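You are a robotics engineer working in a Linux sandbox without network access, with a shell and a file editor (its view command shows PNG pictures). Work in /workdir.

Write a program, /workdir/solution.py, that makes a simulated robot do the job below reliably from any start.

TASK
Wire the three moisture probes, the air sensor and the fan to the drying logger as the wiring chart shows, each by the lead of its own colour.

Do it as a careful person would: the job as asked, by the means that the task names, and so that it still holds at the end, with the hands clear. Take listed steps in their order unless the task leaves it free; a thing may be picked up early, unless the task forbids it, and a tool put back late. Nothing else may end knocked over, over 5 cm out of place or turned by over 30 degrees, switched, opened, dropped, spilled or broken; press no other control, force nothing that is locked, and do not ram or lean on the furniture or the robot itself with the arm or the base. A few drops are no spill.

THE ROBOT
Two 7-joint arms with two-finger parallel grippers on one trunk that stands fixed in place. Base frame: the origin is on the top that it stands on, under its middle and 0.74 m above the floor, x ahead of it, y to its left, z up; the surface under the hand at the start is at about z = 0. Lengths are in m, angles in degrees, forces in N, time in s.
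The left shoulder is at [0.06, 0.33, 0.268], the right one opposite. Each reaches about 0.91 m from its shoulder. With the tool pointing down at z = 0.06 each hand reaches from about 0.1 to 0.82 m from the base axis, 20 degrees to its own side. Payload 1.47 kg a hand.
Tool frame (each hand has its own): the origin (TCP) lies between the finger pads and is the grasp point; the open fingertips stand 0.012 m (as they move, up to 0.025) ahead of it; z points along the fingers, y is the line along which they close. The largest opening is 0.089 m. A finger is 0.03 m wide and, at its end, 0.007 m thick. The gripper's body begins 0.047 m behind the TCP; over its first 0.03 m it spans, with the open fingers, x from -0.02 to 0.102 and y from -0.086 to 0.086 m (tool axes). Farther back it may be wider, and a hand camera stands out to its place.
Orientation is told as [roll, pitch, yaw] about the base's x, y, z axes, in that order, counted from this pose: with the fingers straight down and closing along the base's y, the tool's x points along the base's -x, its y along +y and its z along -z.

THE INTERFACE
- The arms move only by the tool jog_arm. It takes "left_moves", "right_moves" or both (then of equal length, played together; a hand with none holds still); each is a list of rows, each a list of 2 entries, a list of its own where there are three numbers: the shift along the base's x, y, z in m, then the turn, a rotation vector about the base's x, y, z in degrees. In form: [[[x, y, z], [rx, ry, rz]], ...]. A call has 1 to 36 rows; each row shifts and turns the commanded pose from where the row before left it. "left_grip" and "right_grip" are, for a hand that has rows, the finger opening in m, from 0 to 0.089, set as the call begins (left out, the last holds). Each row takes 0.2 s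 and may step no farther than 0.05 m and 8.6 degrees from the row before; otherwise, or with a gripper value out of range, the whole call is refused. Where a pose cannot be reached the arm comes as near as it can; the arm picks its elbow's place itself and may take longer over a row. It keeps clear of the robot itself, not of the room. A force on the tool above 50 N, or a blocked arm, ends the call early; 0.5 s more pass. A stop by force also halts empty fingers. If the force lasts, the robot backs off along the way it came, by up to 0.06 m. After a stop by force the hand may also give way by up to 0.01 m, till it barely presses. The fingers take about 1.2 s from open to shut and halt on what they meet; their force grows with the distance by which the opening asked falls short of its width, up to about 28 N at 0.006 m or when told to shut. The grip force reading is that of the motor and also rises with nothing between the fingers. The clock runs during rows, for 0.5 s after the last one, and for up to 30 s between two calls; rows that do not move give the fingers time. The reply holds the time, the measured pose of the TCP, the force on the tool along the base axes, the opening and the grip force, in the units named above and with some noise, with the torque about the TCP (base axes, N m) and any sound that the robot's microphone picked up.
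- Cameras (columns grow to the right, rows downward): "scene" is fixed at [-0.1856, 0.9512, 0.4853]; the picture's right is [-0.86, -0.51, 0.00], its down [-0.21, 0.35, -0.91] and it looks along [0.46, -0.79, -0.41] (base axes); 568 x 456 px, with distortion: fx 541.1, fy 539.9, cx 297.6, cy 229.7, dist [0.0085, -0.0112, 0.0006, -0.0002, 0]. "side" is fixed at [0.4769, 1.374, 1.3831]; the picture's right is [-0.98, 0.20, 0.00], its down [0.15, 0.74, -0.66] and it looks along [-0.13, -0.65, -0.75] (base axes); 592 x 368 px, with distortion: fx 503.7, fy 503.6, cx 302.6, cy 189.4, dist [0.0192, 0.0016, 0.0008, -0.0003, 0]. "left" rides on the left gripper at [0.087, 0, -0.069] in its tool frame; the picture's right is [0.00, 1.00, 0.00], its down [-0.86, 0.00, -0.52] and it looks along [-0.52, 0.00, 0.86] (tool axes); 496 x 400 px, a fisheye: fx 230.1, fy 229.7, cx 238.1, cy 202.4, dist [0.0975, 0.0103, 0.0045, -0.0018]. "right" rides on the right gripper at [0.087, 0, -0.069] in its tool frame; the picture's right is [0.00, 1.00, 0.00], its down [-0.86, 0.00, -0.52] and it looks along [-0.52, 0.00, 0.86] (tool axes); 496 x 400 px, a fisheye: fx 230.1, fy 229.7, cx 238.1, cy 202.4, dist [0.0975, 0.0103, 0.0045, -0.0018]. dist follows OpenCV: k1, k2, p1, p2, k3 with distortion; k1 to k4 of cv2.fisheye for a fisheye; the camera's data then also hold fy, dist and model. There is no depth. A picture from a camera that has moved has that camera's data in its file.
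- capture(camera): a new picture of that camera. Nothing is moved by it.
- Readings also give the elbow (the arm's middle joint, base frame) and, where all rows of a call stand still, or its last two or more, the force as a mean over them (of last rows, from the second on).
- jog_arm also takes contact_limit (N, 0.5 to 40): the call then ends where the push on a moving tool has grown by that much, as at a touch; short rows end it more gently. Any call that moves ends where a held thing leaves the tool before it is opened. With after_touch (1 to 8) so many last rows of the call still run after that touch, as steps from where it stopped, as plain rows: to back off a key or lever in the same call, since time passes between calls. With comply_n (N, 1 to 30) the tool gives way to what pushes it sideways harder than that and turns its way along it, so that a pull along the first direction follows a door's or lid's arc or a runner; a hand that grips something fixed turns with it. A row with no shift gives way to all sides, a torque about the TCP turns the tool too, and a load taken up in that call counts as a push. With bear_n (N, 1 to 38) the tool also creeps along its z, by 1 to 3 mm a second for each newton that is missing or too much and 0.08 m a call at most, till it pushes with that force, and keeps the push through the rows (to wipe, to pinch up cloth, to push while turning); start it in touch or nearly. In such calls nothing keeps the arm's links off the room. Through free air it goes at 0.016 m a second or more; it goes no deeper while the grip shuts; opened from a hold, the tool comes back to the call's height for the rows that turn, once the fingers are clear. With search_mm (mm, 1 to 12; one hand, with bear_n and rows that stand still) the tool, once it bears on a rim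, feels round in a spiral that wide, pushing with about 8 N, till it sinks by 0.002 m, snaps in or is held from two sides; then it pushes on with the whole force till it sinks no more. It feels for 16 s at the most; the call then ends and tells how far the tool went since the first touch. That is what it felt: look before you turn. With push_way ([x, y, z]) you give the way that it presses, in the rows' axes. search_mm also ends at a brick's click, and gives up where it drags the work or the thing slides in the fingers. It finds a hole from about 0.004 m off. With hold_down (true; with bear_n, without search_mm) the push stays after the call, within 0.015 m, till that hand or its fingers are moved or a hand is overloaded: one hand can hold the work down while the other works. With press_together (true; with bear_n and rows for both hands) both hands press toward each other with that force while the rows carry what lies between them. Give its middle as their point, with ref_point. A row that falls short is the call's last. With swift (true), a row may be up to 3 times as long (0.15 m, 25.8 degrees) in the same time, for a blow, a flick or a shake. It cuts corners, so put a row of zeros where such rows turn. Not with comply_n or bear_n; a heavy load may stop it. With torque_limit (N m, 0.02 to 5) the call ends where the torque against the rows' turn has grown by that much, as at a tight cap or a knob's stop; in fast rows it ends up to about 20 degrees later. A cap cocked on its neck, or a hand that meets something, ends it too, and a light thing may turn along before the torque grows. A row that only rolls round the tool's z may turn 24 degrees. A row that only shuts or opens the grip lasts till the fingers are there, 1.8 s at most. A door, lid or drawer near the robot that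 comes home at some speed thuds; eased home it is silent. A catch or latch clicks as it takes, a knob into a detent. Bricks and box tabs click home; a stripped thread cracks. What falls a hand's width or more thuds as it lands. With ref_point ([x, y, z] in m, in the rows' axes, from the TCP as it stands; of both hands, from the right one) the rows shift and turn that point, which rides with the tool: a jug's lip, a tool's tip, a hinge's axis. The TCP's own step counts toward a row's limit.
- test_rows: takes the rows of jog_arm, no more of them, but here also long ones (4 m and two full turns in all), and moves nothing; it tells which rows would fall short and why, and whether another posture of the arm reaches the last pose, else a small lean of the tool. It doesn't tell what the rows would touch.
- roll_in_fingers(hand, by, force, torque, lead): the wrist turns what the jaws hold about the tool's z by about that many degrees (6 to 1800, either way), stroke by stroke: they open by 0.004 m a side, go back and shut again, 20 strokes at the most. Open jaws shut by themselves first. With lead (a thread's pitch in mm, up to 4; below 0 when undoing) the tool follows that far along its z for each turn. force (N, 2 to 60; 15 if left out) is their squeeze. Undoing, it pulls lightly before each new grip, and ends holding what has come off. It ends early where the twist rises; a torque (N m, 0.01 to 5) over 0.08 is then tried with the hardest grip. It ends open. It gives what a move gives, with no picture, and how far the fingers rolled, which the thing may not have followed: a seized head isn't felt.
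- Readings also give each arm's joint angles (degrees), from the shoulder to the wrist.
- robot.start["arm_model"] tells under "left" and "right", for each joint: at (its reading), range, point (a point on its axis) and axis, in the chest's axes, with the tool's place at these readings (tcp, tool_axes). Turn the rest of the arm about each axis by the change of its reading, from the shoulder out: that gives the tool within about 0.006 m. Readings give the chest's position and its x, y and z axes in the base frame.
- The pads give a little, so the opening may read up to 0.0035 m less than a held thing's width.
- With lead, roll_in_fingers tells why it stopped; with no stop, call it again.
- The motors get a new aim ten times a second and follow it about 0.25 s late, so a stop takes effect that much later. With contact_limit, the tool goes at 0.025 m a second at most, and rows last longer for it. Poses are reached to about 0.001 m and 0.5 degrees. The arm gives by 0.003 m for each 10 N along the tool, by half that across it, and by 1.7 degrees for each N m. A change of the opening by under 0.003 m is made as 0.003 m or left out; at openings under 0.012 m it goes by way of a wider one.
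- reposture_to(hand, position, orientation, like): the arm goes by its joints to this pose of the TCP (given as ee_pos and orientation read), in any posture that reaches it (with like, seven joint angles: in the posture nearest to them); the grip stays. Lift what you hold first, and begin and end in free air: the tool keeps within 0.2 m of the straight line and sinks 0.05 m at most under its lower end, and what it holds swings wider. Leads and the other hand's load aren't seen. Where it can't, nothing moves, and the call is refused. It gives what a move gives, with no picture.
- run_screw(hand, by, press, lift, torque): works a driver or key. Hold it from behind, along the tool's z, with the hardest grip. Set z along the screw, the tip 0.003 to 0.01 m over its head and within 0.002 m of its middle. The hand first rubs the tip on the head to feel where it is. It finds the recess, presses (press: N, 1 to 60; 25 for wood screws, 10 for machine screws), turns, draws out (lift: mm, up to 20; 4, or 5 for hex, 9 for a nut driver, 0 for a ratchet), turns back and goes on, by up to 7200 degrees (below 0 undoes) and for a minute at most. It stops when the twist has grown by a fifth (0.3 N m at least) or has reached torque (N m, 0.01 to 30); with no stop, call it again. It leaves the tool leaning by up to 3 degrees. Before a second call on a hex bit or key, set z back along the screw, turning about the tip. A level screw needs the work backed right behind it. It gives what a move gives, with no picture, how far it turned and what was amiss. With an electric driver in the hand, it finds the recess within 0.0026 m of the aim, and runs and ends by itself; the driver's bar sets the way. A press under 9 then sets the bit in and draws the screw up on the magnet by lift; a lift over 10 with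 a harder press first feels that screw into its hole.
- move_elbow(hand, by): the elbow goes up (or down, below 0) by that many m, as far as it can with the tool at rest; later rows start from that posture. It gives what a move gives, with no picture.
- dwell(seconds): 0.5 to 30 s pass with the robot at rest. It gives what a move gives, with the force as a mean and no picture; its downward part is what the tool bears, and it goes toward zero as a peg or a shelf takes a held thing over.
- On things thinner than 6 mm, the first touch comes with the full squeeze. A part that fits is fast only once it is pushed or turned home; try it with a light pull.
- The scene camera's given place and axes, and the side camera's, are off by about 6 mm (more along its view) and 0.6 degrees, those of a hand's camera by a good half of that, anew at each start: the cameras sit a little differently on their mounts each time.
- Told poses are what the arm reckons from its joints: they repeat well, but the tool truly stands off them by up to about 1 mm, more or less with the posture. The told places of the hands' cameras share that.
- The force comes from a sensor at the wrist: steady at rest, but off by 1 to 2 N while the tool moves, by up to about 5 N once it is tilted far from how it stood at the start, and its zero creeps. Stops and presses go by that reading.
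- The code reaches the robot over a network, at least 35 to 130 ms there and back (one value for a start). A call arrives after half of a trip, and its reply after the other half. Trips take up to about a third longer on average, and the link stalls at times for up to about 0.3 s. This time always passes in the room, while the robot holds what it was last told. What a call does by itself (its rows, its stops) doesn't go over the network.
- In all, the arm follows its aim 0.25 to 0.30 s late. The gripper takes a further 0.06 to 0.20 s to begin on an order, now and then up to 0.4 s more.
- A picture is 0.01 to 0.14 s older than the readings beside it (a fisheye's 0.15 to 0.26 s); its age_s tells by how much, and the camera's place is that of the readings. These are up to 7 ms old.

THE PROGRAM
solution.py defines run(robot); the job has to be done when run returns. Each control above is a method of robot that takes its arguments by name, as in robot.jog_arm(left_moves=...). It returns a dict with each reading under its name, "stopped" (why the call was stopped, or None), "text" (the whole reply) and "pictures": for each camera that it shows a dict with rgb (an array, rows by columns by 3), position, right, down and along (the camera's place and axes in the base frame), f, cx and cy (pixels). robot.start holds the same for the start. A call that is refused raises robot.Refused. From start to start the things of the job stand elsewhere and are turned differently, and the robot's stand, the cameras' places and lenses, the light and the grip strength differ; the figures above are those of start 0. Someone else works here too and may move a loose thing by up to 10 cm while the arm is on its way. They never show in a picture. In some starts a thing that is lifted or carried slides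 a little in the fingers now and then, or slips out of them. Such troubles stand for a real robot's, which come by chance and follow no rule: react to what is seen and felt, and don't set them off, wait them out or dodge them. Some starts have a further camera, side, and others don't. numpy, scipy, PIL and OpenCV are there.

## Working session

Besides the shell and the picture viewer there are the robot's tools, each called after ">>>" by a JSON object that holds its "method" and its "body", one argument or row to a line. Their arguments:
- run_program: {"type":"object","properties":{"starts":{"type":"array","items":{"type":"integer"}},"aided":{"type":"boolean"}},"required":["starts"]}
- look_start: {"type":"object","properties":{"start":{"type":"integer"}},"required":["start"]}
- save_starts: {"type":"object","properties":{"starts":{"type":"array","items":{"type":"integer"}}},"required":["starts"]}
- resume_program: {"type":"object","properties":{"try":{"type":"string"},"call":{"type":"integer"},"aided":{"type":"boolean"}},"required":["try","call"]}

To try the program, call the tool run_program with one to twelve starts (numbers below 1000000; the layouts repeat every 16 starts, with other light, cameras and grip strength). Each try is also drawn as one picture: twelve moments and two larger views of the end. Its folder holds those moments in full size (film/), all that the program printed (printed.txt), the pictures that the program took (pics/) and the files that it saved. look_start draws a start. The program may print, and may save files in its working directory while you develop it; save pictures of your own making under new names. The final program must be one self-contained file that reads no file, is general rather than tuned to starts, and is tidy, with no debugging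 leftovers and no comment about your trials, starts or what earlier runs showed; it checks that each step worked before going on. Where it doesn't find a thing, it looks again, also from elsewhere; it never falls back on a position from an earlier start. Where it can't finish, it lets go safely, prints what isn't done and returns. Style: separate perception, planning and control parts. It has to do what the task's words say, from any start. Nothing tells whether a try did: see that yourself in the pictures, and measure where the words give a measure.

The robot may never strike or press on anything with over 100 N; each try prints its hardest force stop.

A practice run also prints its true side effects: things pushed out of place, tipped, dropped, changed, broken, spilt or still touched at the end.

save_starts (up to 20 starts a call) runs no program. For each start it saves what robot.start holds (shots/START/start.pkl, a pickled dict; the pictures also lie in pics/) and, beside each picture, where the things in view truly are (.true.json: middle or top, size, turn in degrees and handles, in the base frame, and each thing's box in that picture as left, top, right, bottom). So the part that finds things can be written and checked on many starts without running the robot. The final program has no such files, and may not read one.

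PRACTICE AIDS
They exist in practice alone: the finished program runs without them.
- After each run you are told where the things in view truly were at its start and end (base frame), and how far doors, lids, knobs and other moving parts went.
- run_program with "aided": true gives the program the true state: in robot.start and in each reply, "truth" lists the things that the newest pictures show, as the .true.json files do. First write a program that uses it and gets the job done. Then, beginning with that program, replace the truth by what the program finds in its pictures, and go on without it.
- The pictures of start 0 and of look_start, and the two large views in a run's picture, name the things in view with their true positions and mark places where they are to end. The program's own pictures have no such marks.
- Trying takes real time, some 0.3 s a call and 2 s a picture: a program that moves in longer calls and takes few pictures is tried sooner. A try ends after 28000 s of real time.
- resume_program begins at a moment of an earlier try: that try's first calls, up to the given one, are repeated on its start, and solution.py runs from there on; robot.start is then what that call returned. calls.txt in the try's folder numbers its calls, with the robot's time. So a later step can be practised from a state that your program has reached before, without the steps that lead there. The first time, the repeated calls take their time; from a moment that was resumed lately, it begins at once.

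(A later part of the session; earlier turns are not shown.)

```bash
cd /workdir; cat runs/007_start1/printed.txt | cut -c1-200
```

```text
jog left 1.9 [0.25, 0.2995, 0.2991] [0.1, -0.2, 0.0] F [0.3, 0.1, 0.0] 0.089 [55, -68, -24, 147, -22, 99, -137]  []
rep right 4.2 [0.3243, -0.2901, 0.2499] [0.1, 0.1, -6.1] F [-0.4, 0.0, 0.0] 0.089 [34, -45, -20, 148, -14, 76, -151]  []
      wanted [33, -45, -19, 149, -14, 76, -151]
jog right 7.1 [0.3238, -0.2908, 0.03] [0.0, 0.0, -6.0] F [-0.2, 0.0, 0.0] 0.0237 [37, -14, -34, 169, -19, 23, -152]  []
jog right 8.3 [0.324, -0.2908, 0.0252] [0.0, 0.0, -6.0] F [-0.1, -0.3, 0.7] 0.0237 [37, -12, -34, 169, -18, 22, -153] stopped in row 1 (right hand): the force on the to []
jog right 10.8 [0.324, -0.2908, 0.0253] [0.0, 0.0, -6.0] F [-0.03, -0.08, 0.5] 0.0144 [37, -12, -34, 169, -18, 22, -153]  []
jog right 11.9 [0.3237, -0.2912, 0.0795] [-0.1, 0.1, -6.0] F [-0.2, -0.2, -0.3] 0.0144 [34, -27, -30, 168, -22, 39, -150]  []
carry cost 0.09119446832523373
rep right 13.2 [0.3259, -0.145, 0.0795] [-0.1, 0.0, -3.2] F [0.0, -0.3, -0.4] 0.0144 [46, -12, -12, 158, -5, 34, -139]  []
      wanted [47, -12, -13, 157, -5, 35, -139]
rep right 15.2 [0.3299, -0.0011, 0.0803] [0.1, -0.1, -0.1] F [0.1, 0.1, -0.3] 0.0144 [54, 6, -3, 137, 0, 37, -130]  []
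      wanted [55, 6, -5, 137, 1, 37, -130]
jog right 17.5 [0.3496, 0.0002, 0.0639] [0.1, -0.1, -0.1] F [0.05, -0.02, -0.32] 0.0144 [52, 10, -4, 135, 1, 35, -132]  []
0 d -5.4 [349.6   0.2  63.9] [0.1, -0.1, -0.1] F [0. 0. 0.] M [-0.02 -0.05  0.01] cmd [0. 0. 0.] [0. 0. 0.] []
1 d -3.1 [351.9   0.3  63.6] [0.1, -0.1, 0.0] F [-0.4 -0.2  0.2] M [ 0.02 -0.05  0.02] cmd [2. 0. 0.] [0. 0. 0.] []
2 d -0.8 [354.2   0.1  63.6] [0.1, -0.1, 0.0] F [-0.2 -0.2  0.1] M [-0.01 -0.03  0.01] cmd [ 4.  -0.1  0.1] [0. 0. 0.] []
3 d 1.1 [356.1  -0.1  63.1] [0.1, 0.1, 0.0] F [-0.1  0.1 -1.9] M [ 0.01 -0.01  0.03] cmd [ 6.  -0.1  0.1] [0. 0. 0.] []
4 d 1.0 [356.   -0.1  62.9] [0.1, -0.1, -0.1] F [-0.1 -0.3 -0.4] M [ 0.04 -0.06  0.02] cmd [ 6.  -0.1 -0.6] [0. 0. 0.] []
5 d 3.1 [358.1  -0.2  62.7] [0.1, -0.1, 0.0] F [-0.3 -0.2  0.1] M [-0.01 -0.05  0.02] cmd [ 8.  -0.2 -0.7] [0. 0. 0.] []
6 d 5.5 [360.5  -0.   62.8] [0.1, -0.1, -0.1] F [-0.4 -0.2  0.2] M [-0.05 -0.03  0.02] cmd [10.  -0.3 -0.6] [0. 0. 0.] []
7 d 6.6 [361.6  -0.8  62.7] [0.1, -0.1, 0.0] F [-0.4  0.   0.2] M [ 0.03 -0.05  0.01] cmd [12.  -0.4 -0.6] [ 0. -0.  0.] []
8 d 7.7 [362.7  -0.1  62.8] [0.0, 0.0, 0.0] F [-3.5 -0.2  0.7] M [-0.04 -0.02  0.01] cmd [14.  -0.4 -0.6] [ 0.  -0.1  0. ] []
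9 d 8.2 [363.2  -0.3  62.9] [0.0, 0.2, 0.1] F [-5.   0.2  0.3] M [-0.01  0.01 -0.  ] cmd [16.  -0.5 -0.3] [ 0.  -0.1  0.1] []
10 d 8.8 [363.8  -0.4  62.8] [-0.1, 0.3, 0.1] F [-7.4 -0.6  1.3] M [-0.02 -0.03  0.  ] cmd [18.  -0.4 -0.2] [ 0.  -0.1  0.1] []
11 d 11.9 [366.9  -0.3  62.9] [0.0, 0.2, 0.1] F [-6.4 -0.   1.1] M [-0.03 -0.04  0.01] cmd [19.9 -0.6  0.2] [ 0.  -0.2  0.1] []
12 d 13.7 [368.7  -0.4  62.9] [0.0, 0.2, 0.1] F [-6.1 -0.1  1.2] M [-0.06  0.01  0.  ] cmd [21.9 -0.6  0.6] [ 0.  -0.2  0.1] []
13 d 14.9 [369.9  -0.4  62.9] [-0.1, 0.4, 0.2] F [-7.1 -0.1  0. ] M [ 0.   -0.01  0.01] cmd [23.9 -0.7  1. ] [ 0.  -0.2  0.1] []
14 d 15.6 [370.6  -0.1  63.1] [-0.2, 0.5, 0.2] F [-10.5  -1.4   1.5] M [ 0.07 -0.03  0.02] cmd [25.9 -0.7  1. ] [ 0.  -0.2  0.1] []
15 d 15.6 [370.6  -0.2  63.1] [-0.2, 0.5, 0.3] F [-8.9 -0.5  0.4] M [ 0.07 -0.02  0.02] cmd [25.9 -1.2  1.5] [ 0.  -0.3  0.1] []
16 d 15.9 [370.9  -0.2  63.1] [-0.3, 0.6, 0.3] F [-12.5  -1.3   2.3] M [0.03 0.01 0.02] cmd [27.9 -1.4  1.6] [ 0.  -0.3  0.1] []
17 d 16.0 [371.   -0.5  63.2] [-0.2, 0.7, 0.5] F [-11.    1.2  -0.5] M [ 0.01 -0.02  0.02] cmd [27.9 -1.9  2.5] [ 0.  -0.3  0.2] []
18 d 16.1 [371.1  -0.7  63.3] [-0.2, 0.9, 0.6] F [-14.6   0.7   1. ] M [ 0.04 -0.01  0.01] cmd [29.9 -1.4  2.3] [ 0.  -0.3  0.2] []
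19 d 16.8 [371.8  -0.6  63.1] [-0.3, 0.7, 0.7] F [-17.2  -0.5   1.9] M [0.01 0.02 0.01] cmd [31.9 -1.2  2.6] [ 0.  -0.3  0.2] []
20 d 16.9 [371.9  -0.7  63.2] [-0.3, 0.8, 0.8] F [-16.9   0.2   0.4] M [0.03 0.01 0.01] cmd [31.9 -1.4  3.3] [ 0.  -0.3  0.2] []
21 d 17.1 [372.1  -0.6  63.3] [-0.4, 0.8, 0.8] F [-19.4  -1.    1.6] M [ 0.02 -0.02  0.  ] cmd [33.9 -1.4  3.5] [ 0.  -0.3  0.3] []
22 d 17.1 [372.1  -0.6  63.3] [-0.4, 0.8, 0.8] F [-19.4  -1.    1.6] M [-0.   -0.01  0.  ] cmd [33.9 -1.7  4. ] [ 0.  -0.3  0.3] []
23 d 17.2 [372.2  -0.7  63.3] [-0.3, 0.9, 0.9] F [-17.6   1.4  -1.1] M [ 0.01 -0.03 -0.01] cmd [33.9 -2.   4.6] [ 0.  -0.3  0.3] []
24 d 17.2 [372.2  -0.6  63.4] [-0.4, 1.0, 0.8] F [-18.7  -0.1  -0.2] M [0.01 0.02 0.  ] cmd [33.9 -1.5  4.2] [ 0.  -0.4  0.3] []
25 d 17.5 [372.5  -0.9  63.1] [-0.5, 1.0, 1.0] F [-22.6  -0.5   2.5] M [ 0.01 -0.07 -0.01] cmd [35.9 -1.6  4.1] [ 0.  -0.3  0.3] []
26 d 17.5 [372.5  -1.   63.2] [-0.5, 1.0, 1.1] F [-22.4   0.4   0.5] M [ 0.   -0.04 -0.05] cmd [35.9 -1.7  4.9] [ 0.  -0.4  0.2] []
27 d 17.7 [372.7  -0.9  63.2] [-0.6, 1.2, 1.0] F [-24.8  -0.8   1.8] M [ 0.01 -0.11 -0.05] cmd [37.8 -1.5  5.1] [ 0.  -0.5  0.2] []
28 d 19.1 [374.1  -0.7  63.2] [-0.5, 0.8, 0.8] F [-22.    0.9  -1.9] M [ 0.01 -0.11 -0.09] cmd [37.8 -1.8  5.6] [ 0.  -0.7  0.1] []
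29 d 22.3 [377.3  -0.5  63.1] [-0.4, 0.6, 0.7] F [-18.6  -0.1  -1.3] M [ 0.03 -0.07 -0.01] cmd [37.7 -1.4  4.9] [ 0.  -0.8 -0. ] []
30 d 23.5 [378.5  -0.6  63.1] [-0.4, 0.5, 0.7] F [-18.5   0.2  -1.3] M [ 0.04 -0.04 -0.02] cmd [39.7 -1.4  4.3] [ 0.  -0.9 -0.1] []
31 d 26.6 [381.6  -0.5  63.1] [-0.3, 0.4, 0.6] F [-17.8  -0.2  -0.2] M [ 0.05 -0.04 -0.  ] cmd [41.7 -1.3  3.8] [ 0.  -1.  -0.1] ['heard: snap']
jog right 65.3 [0.3816, -0.0004, 0.0631] [-0.4, 0.4, 0.5] F [-1.0, -0.4, -0.1] 0.0144 [49, 14, -4, 130, 2, 37, -136]  []
jog right 67.0 [0.3816, -0.0004, 0.063] [-0.4, 0.4, 0.6] F [-0.22, -0.26, 0.05] 0.0237 [49, 14, -4, 130, 2, 37, -136]  []
jog right 68.5 [0.3616, -0.0005, 0.1231] [-0.4, 0.4, 0.6] F [-0.33, -0.1, 0.35] 0.0237 [50, 4, -3, 130, 0, 46, -133]  []
jog right 70.2 [0.3613, -0.0008, 0.25] [-0.3, 0.4, 0.5] F [0.0, -0.3, 0.1] 0.0237 [49, -5, -2, 119, 0, 67, -133]  []
rep right 75.1 [0.2567, -0.2227, 0.2498] [-0.1, -20.1, -14.9] F [0.2, -0.2, 0.2] 0.0237 [37, -30, 10, 142, 165, -59, 68]  []
      wanted [38, -30, 9, 142, 165, -59, 68]
jog right 77.2 [0.2575, -0.2217, 0.0602] [-0.1, -20.1, -14.8] F [0.64, 0.17, -0.55] 0.0237 [22, -7, 40, 162, 141, -24, 113]  []
jog right 78.5 [0.2574, -0.222, 0.0352] [-0.1, -20.1, -14.9] F [0.2, 0.1, -0.2] 0.0237 [19, -1, 50, 167, 119, -22, 142]  []
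jog right 81.7 [0.2576, -0.2234, 0.0312] [-0.2, -20.1, -14.9] F [-0.4, -0.6, 2.7] 0.0237 [141, 0, -72, 169, 114, -22, 149] stopped in row 1 (right hand): the force on the to []
jog right 83.6 [0.2571, -0.2211, 0.0317] [0.4, -19.8, -15.2] F [-0.13, 0.22, 0.84] 0.0 [140, -3, -70, 169, 112, -24, 151]  []
jog right 85.2 [0.2567, -0.2209, 0.0896] [0.4, -19.8, -15.2] F [-0.23, -0.3, 0.99] 0.0 [126, -28, -57, 166, 117, -50, 138]  []
carry cost 0.5881747966920043
rep right 87.1 [0.3267, -0.2956, 0.0903] [0.0, -19.9, -3.7] F [-0.4, 0.1, 0.3] 0.0 [89, -31, -54, 165, 111, -40, 97]  []
      wanted [93, -34, -57, 165, 108, -43, 100]
rep right 88.3 [0.35, -0.32, 0.0903] [0.0, -19.9, -0.2] F [-0.4, 0.2, 0.3] 0.0 [84, -30, -59, 161, 111, -37, 83]  []
      wanted [86, -33, -61, 161, 108, -39, 85]
jog right 89.8 [0.3502, -0.3198, 0.0698] [-0.2, -19.9, -0.1] F [0.01, -0.21, -0.12] 0.0 [85, -24, -61, 163, 106, -30, 89]  []
jog right 91.5 [0.3617, -0.3196, 0.0697] [-0.1, -19.9, -0.1] F [-0.46, -0.28, 0.02] 0.0 [87, -22, -64, 160, 108, -28, 87]  []
0 d -3.8 [ 361.7 -319.6   69.7] [-0.1, -19.9, -0.1] F [0. 0. 0.] M [ 0.04 -0.07  0.01] cmd [0. 0. 0.] [0. 0. 0.] []
1 d -1.5 [ 364.  -319.7   69.7] [-0.2, -19.9, -0.1] F [ 0.3  0.  -0.1] M [ 0.03 -0.02  0.01] cmd [2. 0. 0.] [0. 0. 0.] []
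2 d 0.9 [ 366.4 -319.8   69.3] [-0.2, -19.9, -0.1] F [0.4 0.2 0.1] M [-0.    0.01 -0.01] cmd [ 4.  0. -0.] [0. 0. 0.] []
3 d 2.0 [ 367.5 -319.4   69.5] [-0.2, -19.9, -0.1] F [ 0.2  0.3 -0. ] M [-0.03  0.   -0.02] cmd [ 6.   0.1 -0. ] [0. 0. 0.] []
4 d 4.6 [ 370.1 -319.2   69.4] [-0.1, -19.9, -0.1] F [0.3 0.1 0.2] M [ 0.01  0.   -0.  ] cmd [ 8.   0.2 -0. ] [0. 0. 0.] []
5 d 6.9 [ 372.4 -319.3   69.4] [-0.2, -19.9, -0.1] F [0.2 0.2 0.1] M [-0.   -0.01 -0.01] cmd [10.   0.2  0.1] [ 0.  0. -0.] []
6 d 8.3 [ 373.8 -319.1   68.9] [-0.2, -19.9, -0.1] F [ 0.3  0.3 -0.1] M [ 0.   -0.02  0.  ] cmd [12.   0.3  0.1] [ 0. -0. -0.] []
7 d 10.7 [ 376.2 -319.4   69.4] [-0.1, -19.9, -0.1] F [0.2 0.2 0. ] M [ 0.03 -0.01  0.01] cmd [14.   0.4  0. ] [ 0. -0. -0.] []
8 d 12.6 [ 378.1 -319.6   69.1] [-0.2, -19.9, -0.2] F [-0.8 -0.2  0.1] M [ 0.03 -0.03  0.01] cmd [16.   0.4  0. ] [ 0.  -0.1  0. ] []
9 d 12.7 [ 378.2 -319.6   69. ] [-0.3, -19.7, 0.0] F [-5.5 -0.3  2.4] M [ 0.04 -0.02  0.02] cmd [18.   0.3  0.1] [ 0.  -0.1  0. ] []
10 d 12.7 [ 378.2 -319.6   69.1] [-0.2, -19.6, 0.0] F [-3.9 -0.   0.3] M [-0.01 -0.02  0.  ] cmd [17.9  0.2  0.9] [ 0.  -0.1  0.1] []
11 d 12.7 [ 378.2 -319.7   69. ] [-0.1, -19.7, 0.1] F [-9.1  0.3  1.6] M [-0.01 -0.02 -0.01] cmd [19.9  0.2  1. ] [ 0.  -0.1  0.1] []
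12 d 12.7 [ 378.2 -319.7   69.1] [-0.1, -19.6, 0.1] F [-7.8  0.6 -1.6] M [-0.02 -0.08 -0.01] cmd [19.9  0.3  1.5] [ 0.  -0.2  0. ] []
13 d 12.7 [ 378.2 -319.7   69. ] [-0.1, -19.7, 0.0] F [-9.5  0.2  1.7] M [-0.01 -0.06 -0.  ] cmd [19.9  0.6  0.9] [ 0.  -0.3  0. ] []
14 d 12.7 [ 378.2 -319.7   69.1] [-0.1, -19.7, 0.0] F [-5.7 -0.5 -2.5] M [ 0.   -0.03  0.01] cmd [19.8  0.6  1.5] [ 0.  -0.4  0. ] []
15 d 12.7 [ 378.2 -319.7   69.1] [-0.1, -19.7, 0.0] F [-9.5  0.2  1.7] M [ 0.   -0.04  0.01] cmd [19.8  0.5  0.5] [ 0.  -0.4  0. ] []
16 d 12.7 [ 378.2 -319.7   69.1] [-0.1, -19.7, 0.0] F [-9.5  0.2  1.7] M [ 0.02 -0.07  0.02] cmd [19.8  0.5  1.1] [ 0.  -0.5  0. ] []
17 d 12.5 [ 378.  -319.7   68.9] [-0.1, -20.1, 0.1] F [-8.2  0.7 -1.9] M [ 0.03 -0.1   0.  ] cmd [19.7  0.6  1.6] [ 0.  -0.6  0.1] []
18 d 12.5 [ 378.  -319.7   68.8] [-0.2, -20.3, 0.1] F [-7.4 -0.3  0.4] M [-0.  -0.1 -0. ] cmd [19.7  0.9  0.9] [ 0.  -0.7  0.1] []
19 d 12.6 [ 378.1 -319.6   68.9] [-0.3, -20.1, 0.1] F [-13.1   0.1   3.2] M [-0.02 -0.09 -0.01] cmd [21.6  0.8  0.9] [ 0.  -0.9  0.1] []
20 d 12.6 [ 378.1 -319.6   68.9] [-0.2, -20.0, 0.1] F [-11.6   0.6  -0. ] M [-0.03 -0.11 -0.  ] cmd [21.6  0.8  2. ] [ 0.  -1.   0.1] []
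21 d 12.6 [ 378.1 -319.6   68.9] [-0.4, -20.1, 0.2] F [-16.7   0.6   1.8] M [-0.   -0.12  0.01] cmd [23.5  1.   1.9] [ 0.  -1.2  0.1] []
22 d 12.5 [ 378.  -319.7   68.8] [-0.1, -20.3, 0.1] F [-15.2   0.4  -0.9] M [ 0.01 -0.16  0.01] cmd [23.4  1.2  2.5] [ 0.  -1.4  0.1] []
23 d 12.5 [ 378.  -319.7   68.8] [-0.1, -20.2, 0.1] F [-18.4  -0.3   0.9] M [ 0.02 -0.13  0.02] cmd [25.3  1.3  2. ] [ 0.  -1.6  0.1] []
24 d 12.5 [ 378.  -319.7   68.7] [-0.1, -20.5, 0.2] F [-23.4   0.8   3.5] M [ 0.09 -0.16  0.02] cmd [27.2  1.2  2.3] [ 0.  -1.8  0.1] []
25 d 12.5 [ 378.  -319.7   68.7] [-0.1, -20.4, 0.2] F [-22.    0.6   0.7] M [-0.   -0.14 -0.  ] cmd [27.2  1.5  3.4] [ 0.  -2.   0.2] []
26 d 12.5 [ 378.  -319.7   68.7] [-0.1, -20.5, 0.2] F [-26.8   1.3   3.4] M [ 0.04 -0.11  0.03] cmd [29.1  1.7  3.5] [ 0.  -2.2  0.2] []
jog right 131.9 [0.3779, -0.3197, 0.0686] [-0.1, -20.5, 0.2] F [-0.7, 0.1, -0.2] 0.0 [91, -19, -70, 158, 108, -26, 85]  []
jog right 134.0 [0.3776, -0.3197, 0.0686] [-0.1, -20.5, 0.1] F [-1.17, 0.38, -0.06] 0.024 [91, -19, -70, 158, 108, -26, 85]  []
jog right 135.5 [0.3379, -0.3195, 0.1282] [-0.1, -20.5, 0.2] F [-0.81, -0.24, 0.96] 0.024 [81, -40, -51, 160, 117, -47, 77]  []
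```

```bash
cd /workdir; ls; ls runs runs/007_start1 runs/007_start1/pics; cat src/head.py; cat src/kinem.py
```

```text
cam.py
exl2.py
exlib.py
k2.py
kin.py
montage.py
pics
runs
shots
solution.py
src
start0
summ.py
t1.py
t2.py
t3.py
t4.py
t5.py
t6.py
tmp
runs:
002_start1
003_start1
004_start1
005_start1
006_start1
007_start1

runs/007_start1:
calls.txt
film
film.png
pics
printed.txt
solution.py

runs/007_start1/pics:
000_left.json
000_left.png
000_right.json
000_right.png
000_scene.json
000_scene.png
000_side.json
000_side.png
055_right.json
055_right.png
060_right.json
060_right.png
065_right.json
065_right.png
067_right.json
067_right.png
072_right.json
072_right.png
074_right.json
074_right.png
107_right.json
107_right.png
112_right.json
112_right.png
import math
from dataclasses import dataclass, field

import cv2
import numpy as np
from scipy import ndimage
from scipy.optimize import least_squares
from scipy.spatial.transform import Rotation

# ----------------------------------------------------------------------------
# Geometry and kinematics
# ----------------------------------------------------------------------------
FINGERS_DOWN = np.diag([-1.0, 1.0, -1.0])
UP = np.array([0.0, 0.0, 1.0])


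def from_angles(roll, pitch, yaw):
    return Rotation.from_euler("xyz", [roll, pitch, yaw], degrees=True).as_matrix() @ FINGERS_DOWN


def to_angles(axes):
    return Rotation.from_matrix(axes @ FINGERS_DOWN).as_euler("xyz", degrees=True)


def turn_between(start, end):
    """Rotation vector (degrees, base axes) that takes one set of axes to another."""
    return Rotation.from_matrix(end @ start.T).as_rotvec(degrees=True)


def turned(vector_deg):
    return Rotation.from_rotvec(vector_deg, degrees=True).as_matrix()


def heading(yaw):
    return np.array([math.cos(math.radians(yaw)), math.sin(math.radians(yaw)), 0.0])


def wrap(angle):
    return (angle + 180.0) % 360.0 - 180.0


@dataclass
class Pose:
    p: np.ndarray
    R: np.ndarray

    def shifted(self, by):
        return Pose(self.p + np.asarray(by, float), self.R)

    def at_height(self, z):
        return Pose(np.array([self.p[0], self.p[1], z]), self.R)

    def towards(self, other, share):
        return Pose(self.p + share * (other.p - self.p), turned(share * turn_between(self.R, other.R)) @ self.R)

    def place(self, points):
        return np.asarray(points) @ self.R.T + self.p


def tool_pose(position, yaw=0.0, lean=0.0):
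    """Fingers down, the camera behind the heading `yaw`, the hand leaning back by `lean`."""
    return Pose(np.array(position, float), from_angles(0.0, -lean, yaw))


def subdivide(corners, step=0.04, turn=8.0):
    """Poses along the straight legs between the corners, without the first corner."""
    poses = []
    for a, b in zip(corners, corners[1:]):
        n = max(1, math.ceil(np.linalg.norm(b.p - a.p) / step), math.ceil(np.linalg.norm(turn_between(a.R, b.R)) / turn))
        poses += [a.towards(b, k / n) for k in range(1, n + 1)]
    return poses


class Chain:
    """One arm's joints. Angles are in radians; the methods work on many postures at once."""

    def __init__(self, start, side):
        model = start["arm_model"][side]
        chest, axes = np.array(start["chest position"]), np.array(start["chest axes"])
        self.rest = np.radians(model["at"])
        self.low, self.high = np.radians(model["range"]).T
        self.points = np.array(model["point"]) @ axes + chest
        self.axes = np.array(model["axis"]) @ axes
        self.axes /= np.linalg.norm(self.axes, axis=1, keepdims=True)
        self.tcp = np.array(model["tcp"]) @ axes + chest
        self.tool = (np.array(model["tool_axes"]) @ axes).T
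        self.cross = np.cross(np.eye(3), self.axes[:, None, :])
        self.shoulder = self.points[0]
        self.seeds = np.random.default_rng(0).uniform(-1, 1, (160, 7)) * [1.8, 0.8, 1.4, 0.8, 3.0, 1.2, 3.0]
        self.seeds[:, 3] += 2.2

    def forward(self, q):
        n = len(q)
        R, t = np.tile(np.eye(3), (n, 1, 1)), np.zeros((n, 3))
        points, axes = np.empty((n, 7, 3)), np.empty((n, 7, 3))
        for i, K in enumerate(self.cross):
            points[:, i], axes[:, i] = R @ self.points[i] + t, R @ self.axes[i]
            angle = (q[:, i] - self.rest[i])[:, None, None]
            R = R @ (np.eye(3) + np.sin(angle) * K + (1 - np.cos(angle)) * (K @ K))
            t = points[:, i] - R @ self.points[i]
        return R @ self.tcp + t, R @ self.tool, points, axes

    def solve(self, position, orientation, q, rounds=25):
        """The postures next to q that reach the pose(s), and which of them do."""
        margin = math.radians(5.0)
        q = np.clip(q, self.low + margin, self.high - margin)
        for k in range(rounds + 1):
            p, R, points, axes = self.forward(q)
            twist = Rotation.from_matrix(orientation @ R.transpose(0, 2, 1)).as_rotvec()
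            error = np.hstack([position - p, 0.3 * twist])
            size = np.linalg.norm(error, axis=1)
            if k == rounds or size.max() < 1e-4:
                return q, size < 5e-4
            J = np.concatenate([np.cross(axes, p[:, None] - points), 0.3 * axes], axis=2)
            step = (J @ np.linalg.solve(J.transpose(0, 2, 1) @ J + 1e-4 * np.eye(6), error[..., None]))[..., 0]
            step *= np.minimum(1.0, 0.5 / (np.abs(step).max(axis=1, keepdims=True) + 1e-9))
            q = np.clip(q + step, self.low + margin, self.high - margin)

    def awkwardness(self, q):
        """Grows as the elbow sinks, a joint nears its stop or the wrist straightens."""
        room = np.degrees(np.minimum(q - self.low, self.high - q))
        comfort = np.array([50.0, 25.0, 50.0, 12.0, 20.0, 20.0, 25.0])
        stops = (np.clip(1 - room / comfort, 0, 1) ** 2).sum(axis=1)
        elbow = np.clip(self.shoulder[2] + 0.29 - self.forward(q)[2][:, 3, 2], 0, None)
        straight = np.clip(1 - np.abs(q[:, 5]) / 0.3, 0, 1)
        return 2.0 * stops + 6.0 * elbow + 0.6 * straight + 0.1 * q[:, 2] ** 2 + 0.2 * (q[:, 5] < 0)

    def eased(self, pose, q, stride):
        """Each posture swivelled by at most `stride` to wherever it is least awkward."""
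        p, _, points, axes = self.forward(q)
        swivel = np.linalg.svd(np.concatenate([np.cross(axes, p[:, None] - points), axes], axis=2))[0][:, :, 6]
        tries, reached = self.solve(pose.p, pose.R, np.vstack([q, q + stride * swivel, q - stride * swivel]), 4)
        cost = np.where(reached, self.awkwardness(tries), np.inf).reshape(3, -1)
        cost[1:] += 0.1 * stride
        best, each = cost.argmin(axis=0), np.arange(len(q))
        return tries.reshape(3, -1, 7)[best, each], cost[best, each]

    def postures(self, pose):
        """Distinct postures for a pose."""
        q, reached = self.solve(pose.p, pose.R, self.seeds, 30)
        q = q[reached]
        for stride in (0.4, 0.2) if len(q) else ():
            q = self.eased(pose, q, stride)[0]
        return q[np.unique(np.round(q / 0.35), axis=0, return_index=True)[1]]

    def track(self, poses, q):
        """From one of the postures q at poses[0], the least awkward smooth run through all: (run, cost)."""
        if not len(q):
            return None, np.inf
        runs, worst = q[:, None], self.awkwardness(q)
        total = worst.copy()
        for pose in poses[1:]:
            q, cost = self.eased(pose, self.solve(pose.p, pose.R, runs[:, -1], 6)[0], 0.15)
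            jump = np.abs(q - runs[:, -1]).max(axis=1)
            keep = np.isfinite(cost) & (jump < 0.6)
            if not keep.any():
                return None, np.inf
            runs = np.concatenate([runs, q[:, None]], axis=1)[keep]
            worst, total = np.maximum(worst, cost)[keep], (total + cost + jump)[keep]
        score = 0.5 * worst + 0.5 * total / len(poses)
        return runs[score.argmin()], score.min()

    def route(self, poses):
        """The best smooth run through the poses, with a free choice of the first posture: (run, cost)."""
        ahead, cost = self.track(poses, self.postures(poses[0]))
        if cost < 0.6:
            return ahead, cost
        back, back_cost = self.track(poses[::-1], self.postures(poses[-1]))
        return (back[::-1], back_cost) if back_cost < cost else (ahead, cost)
```

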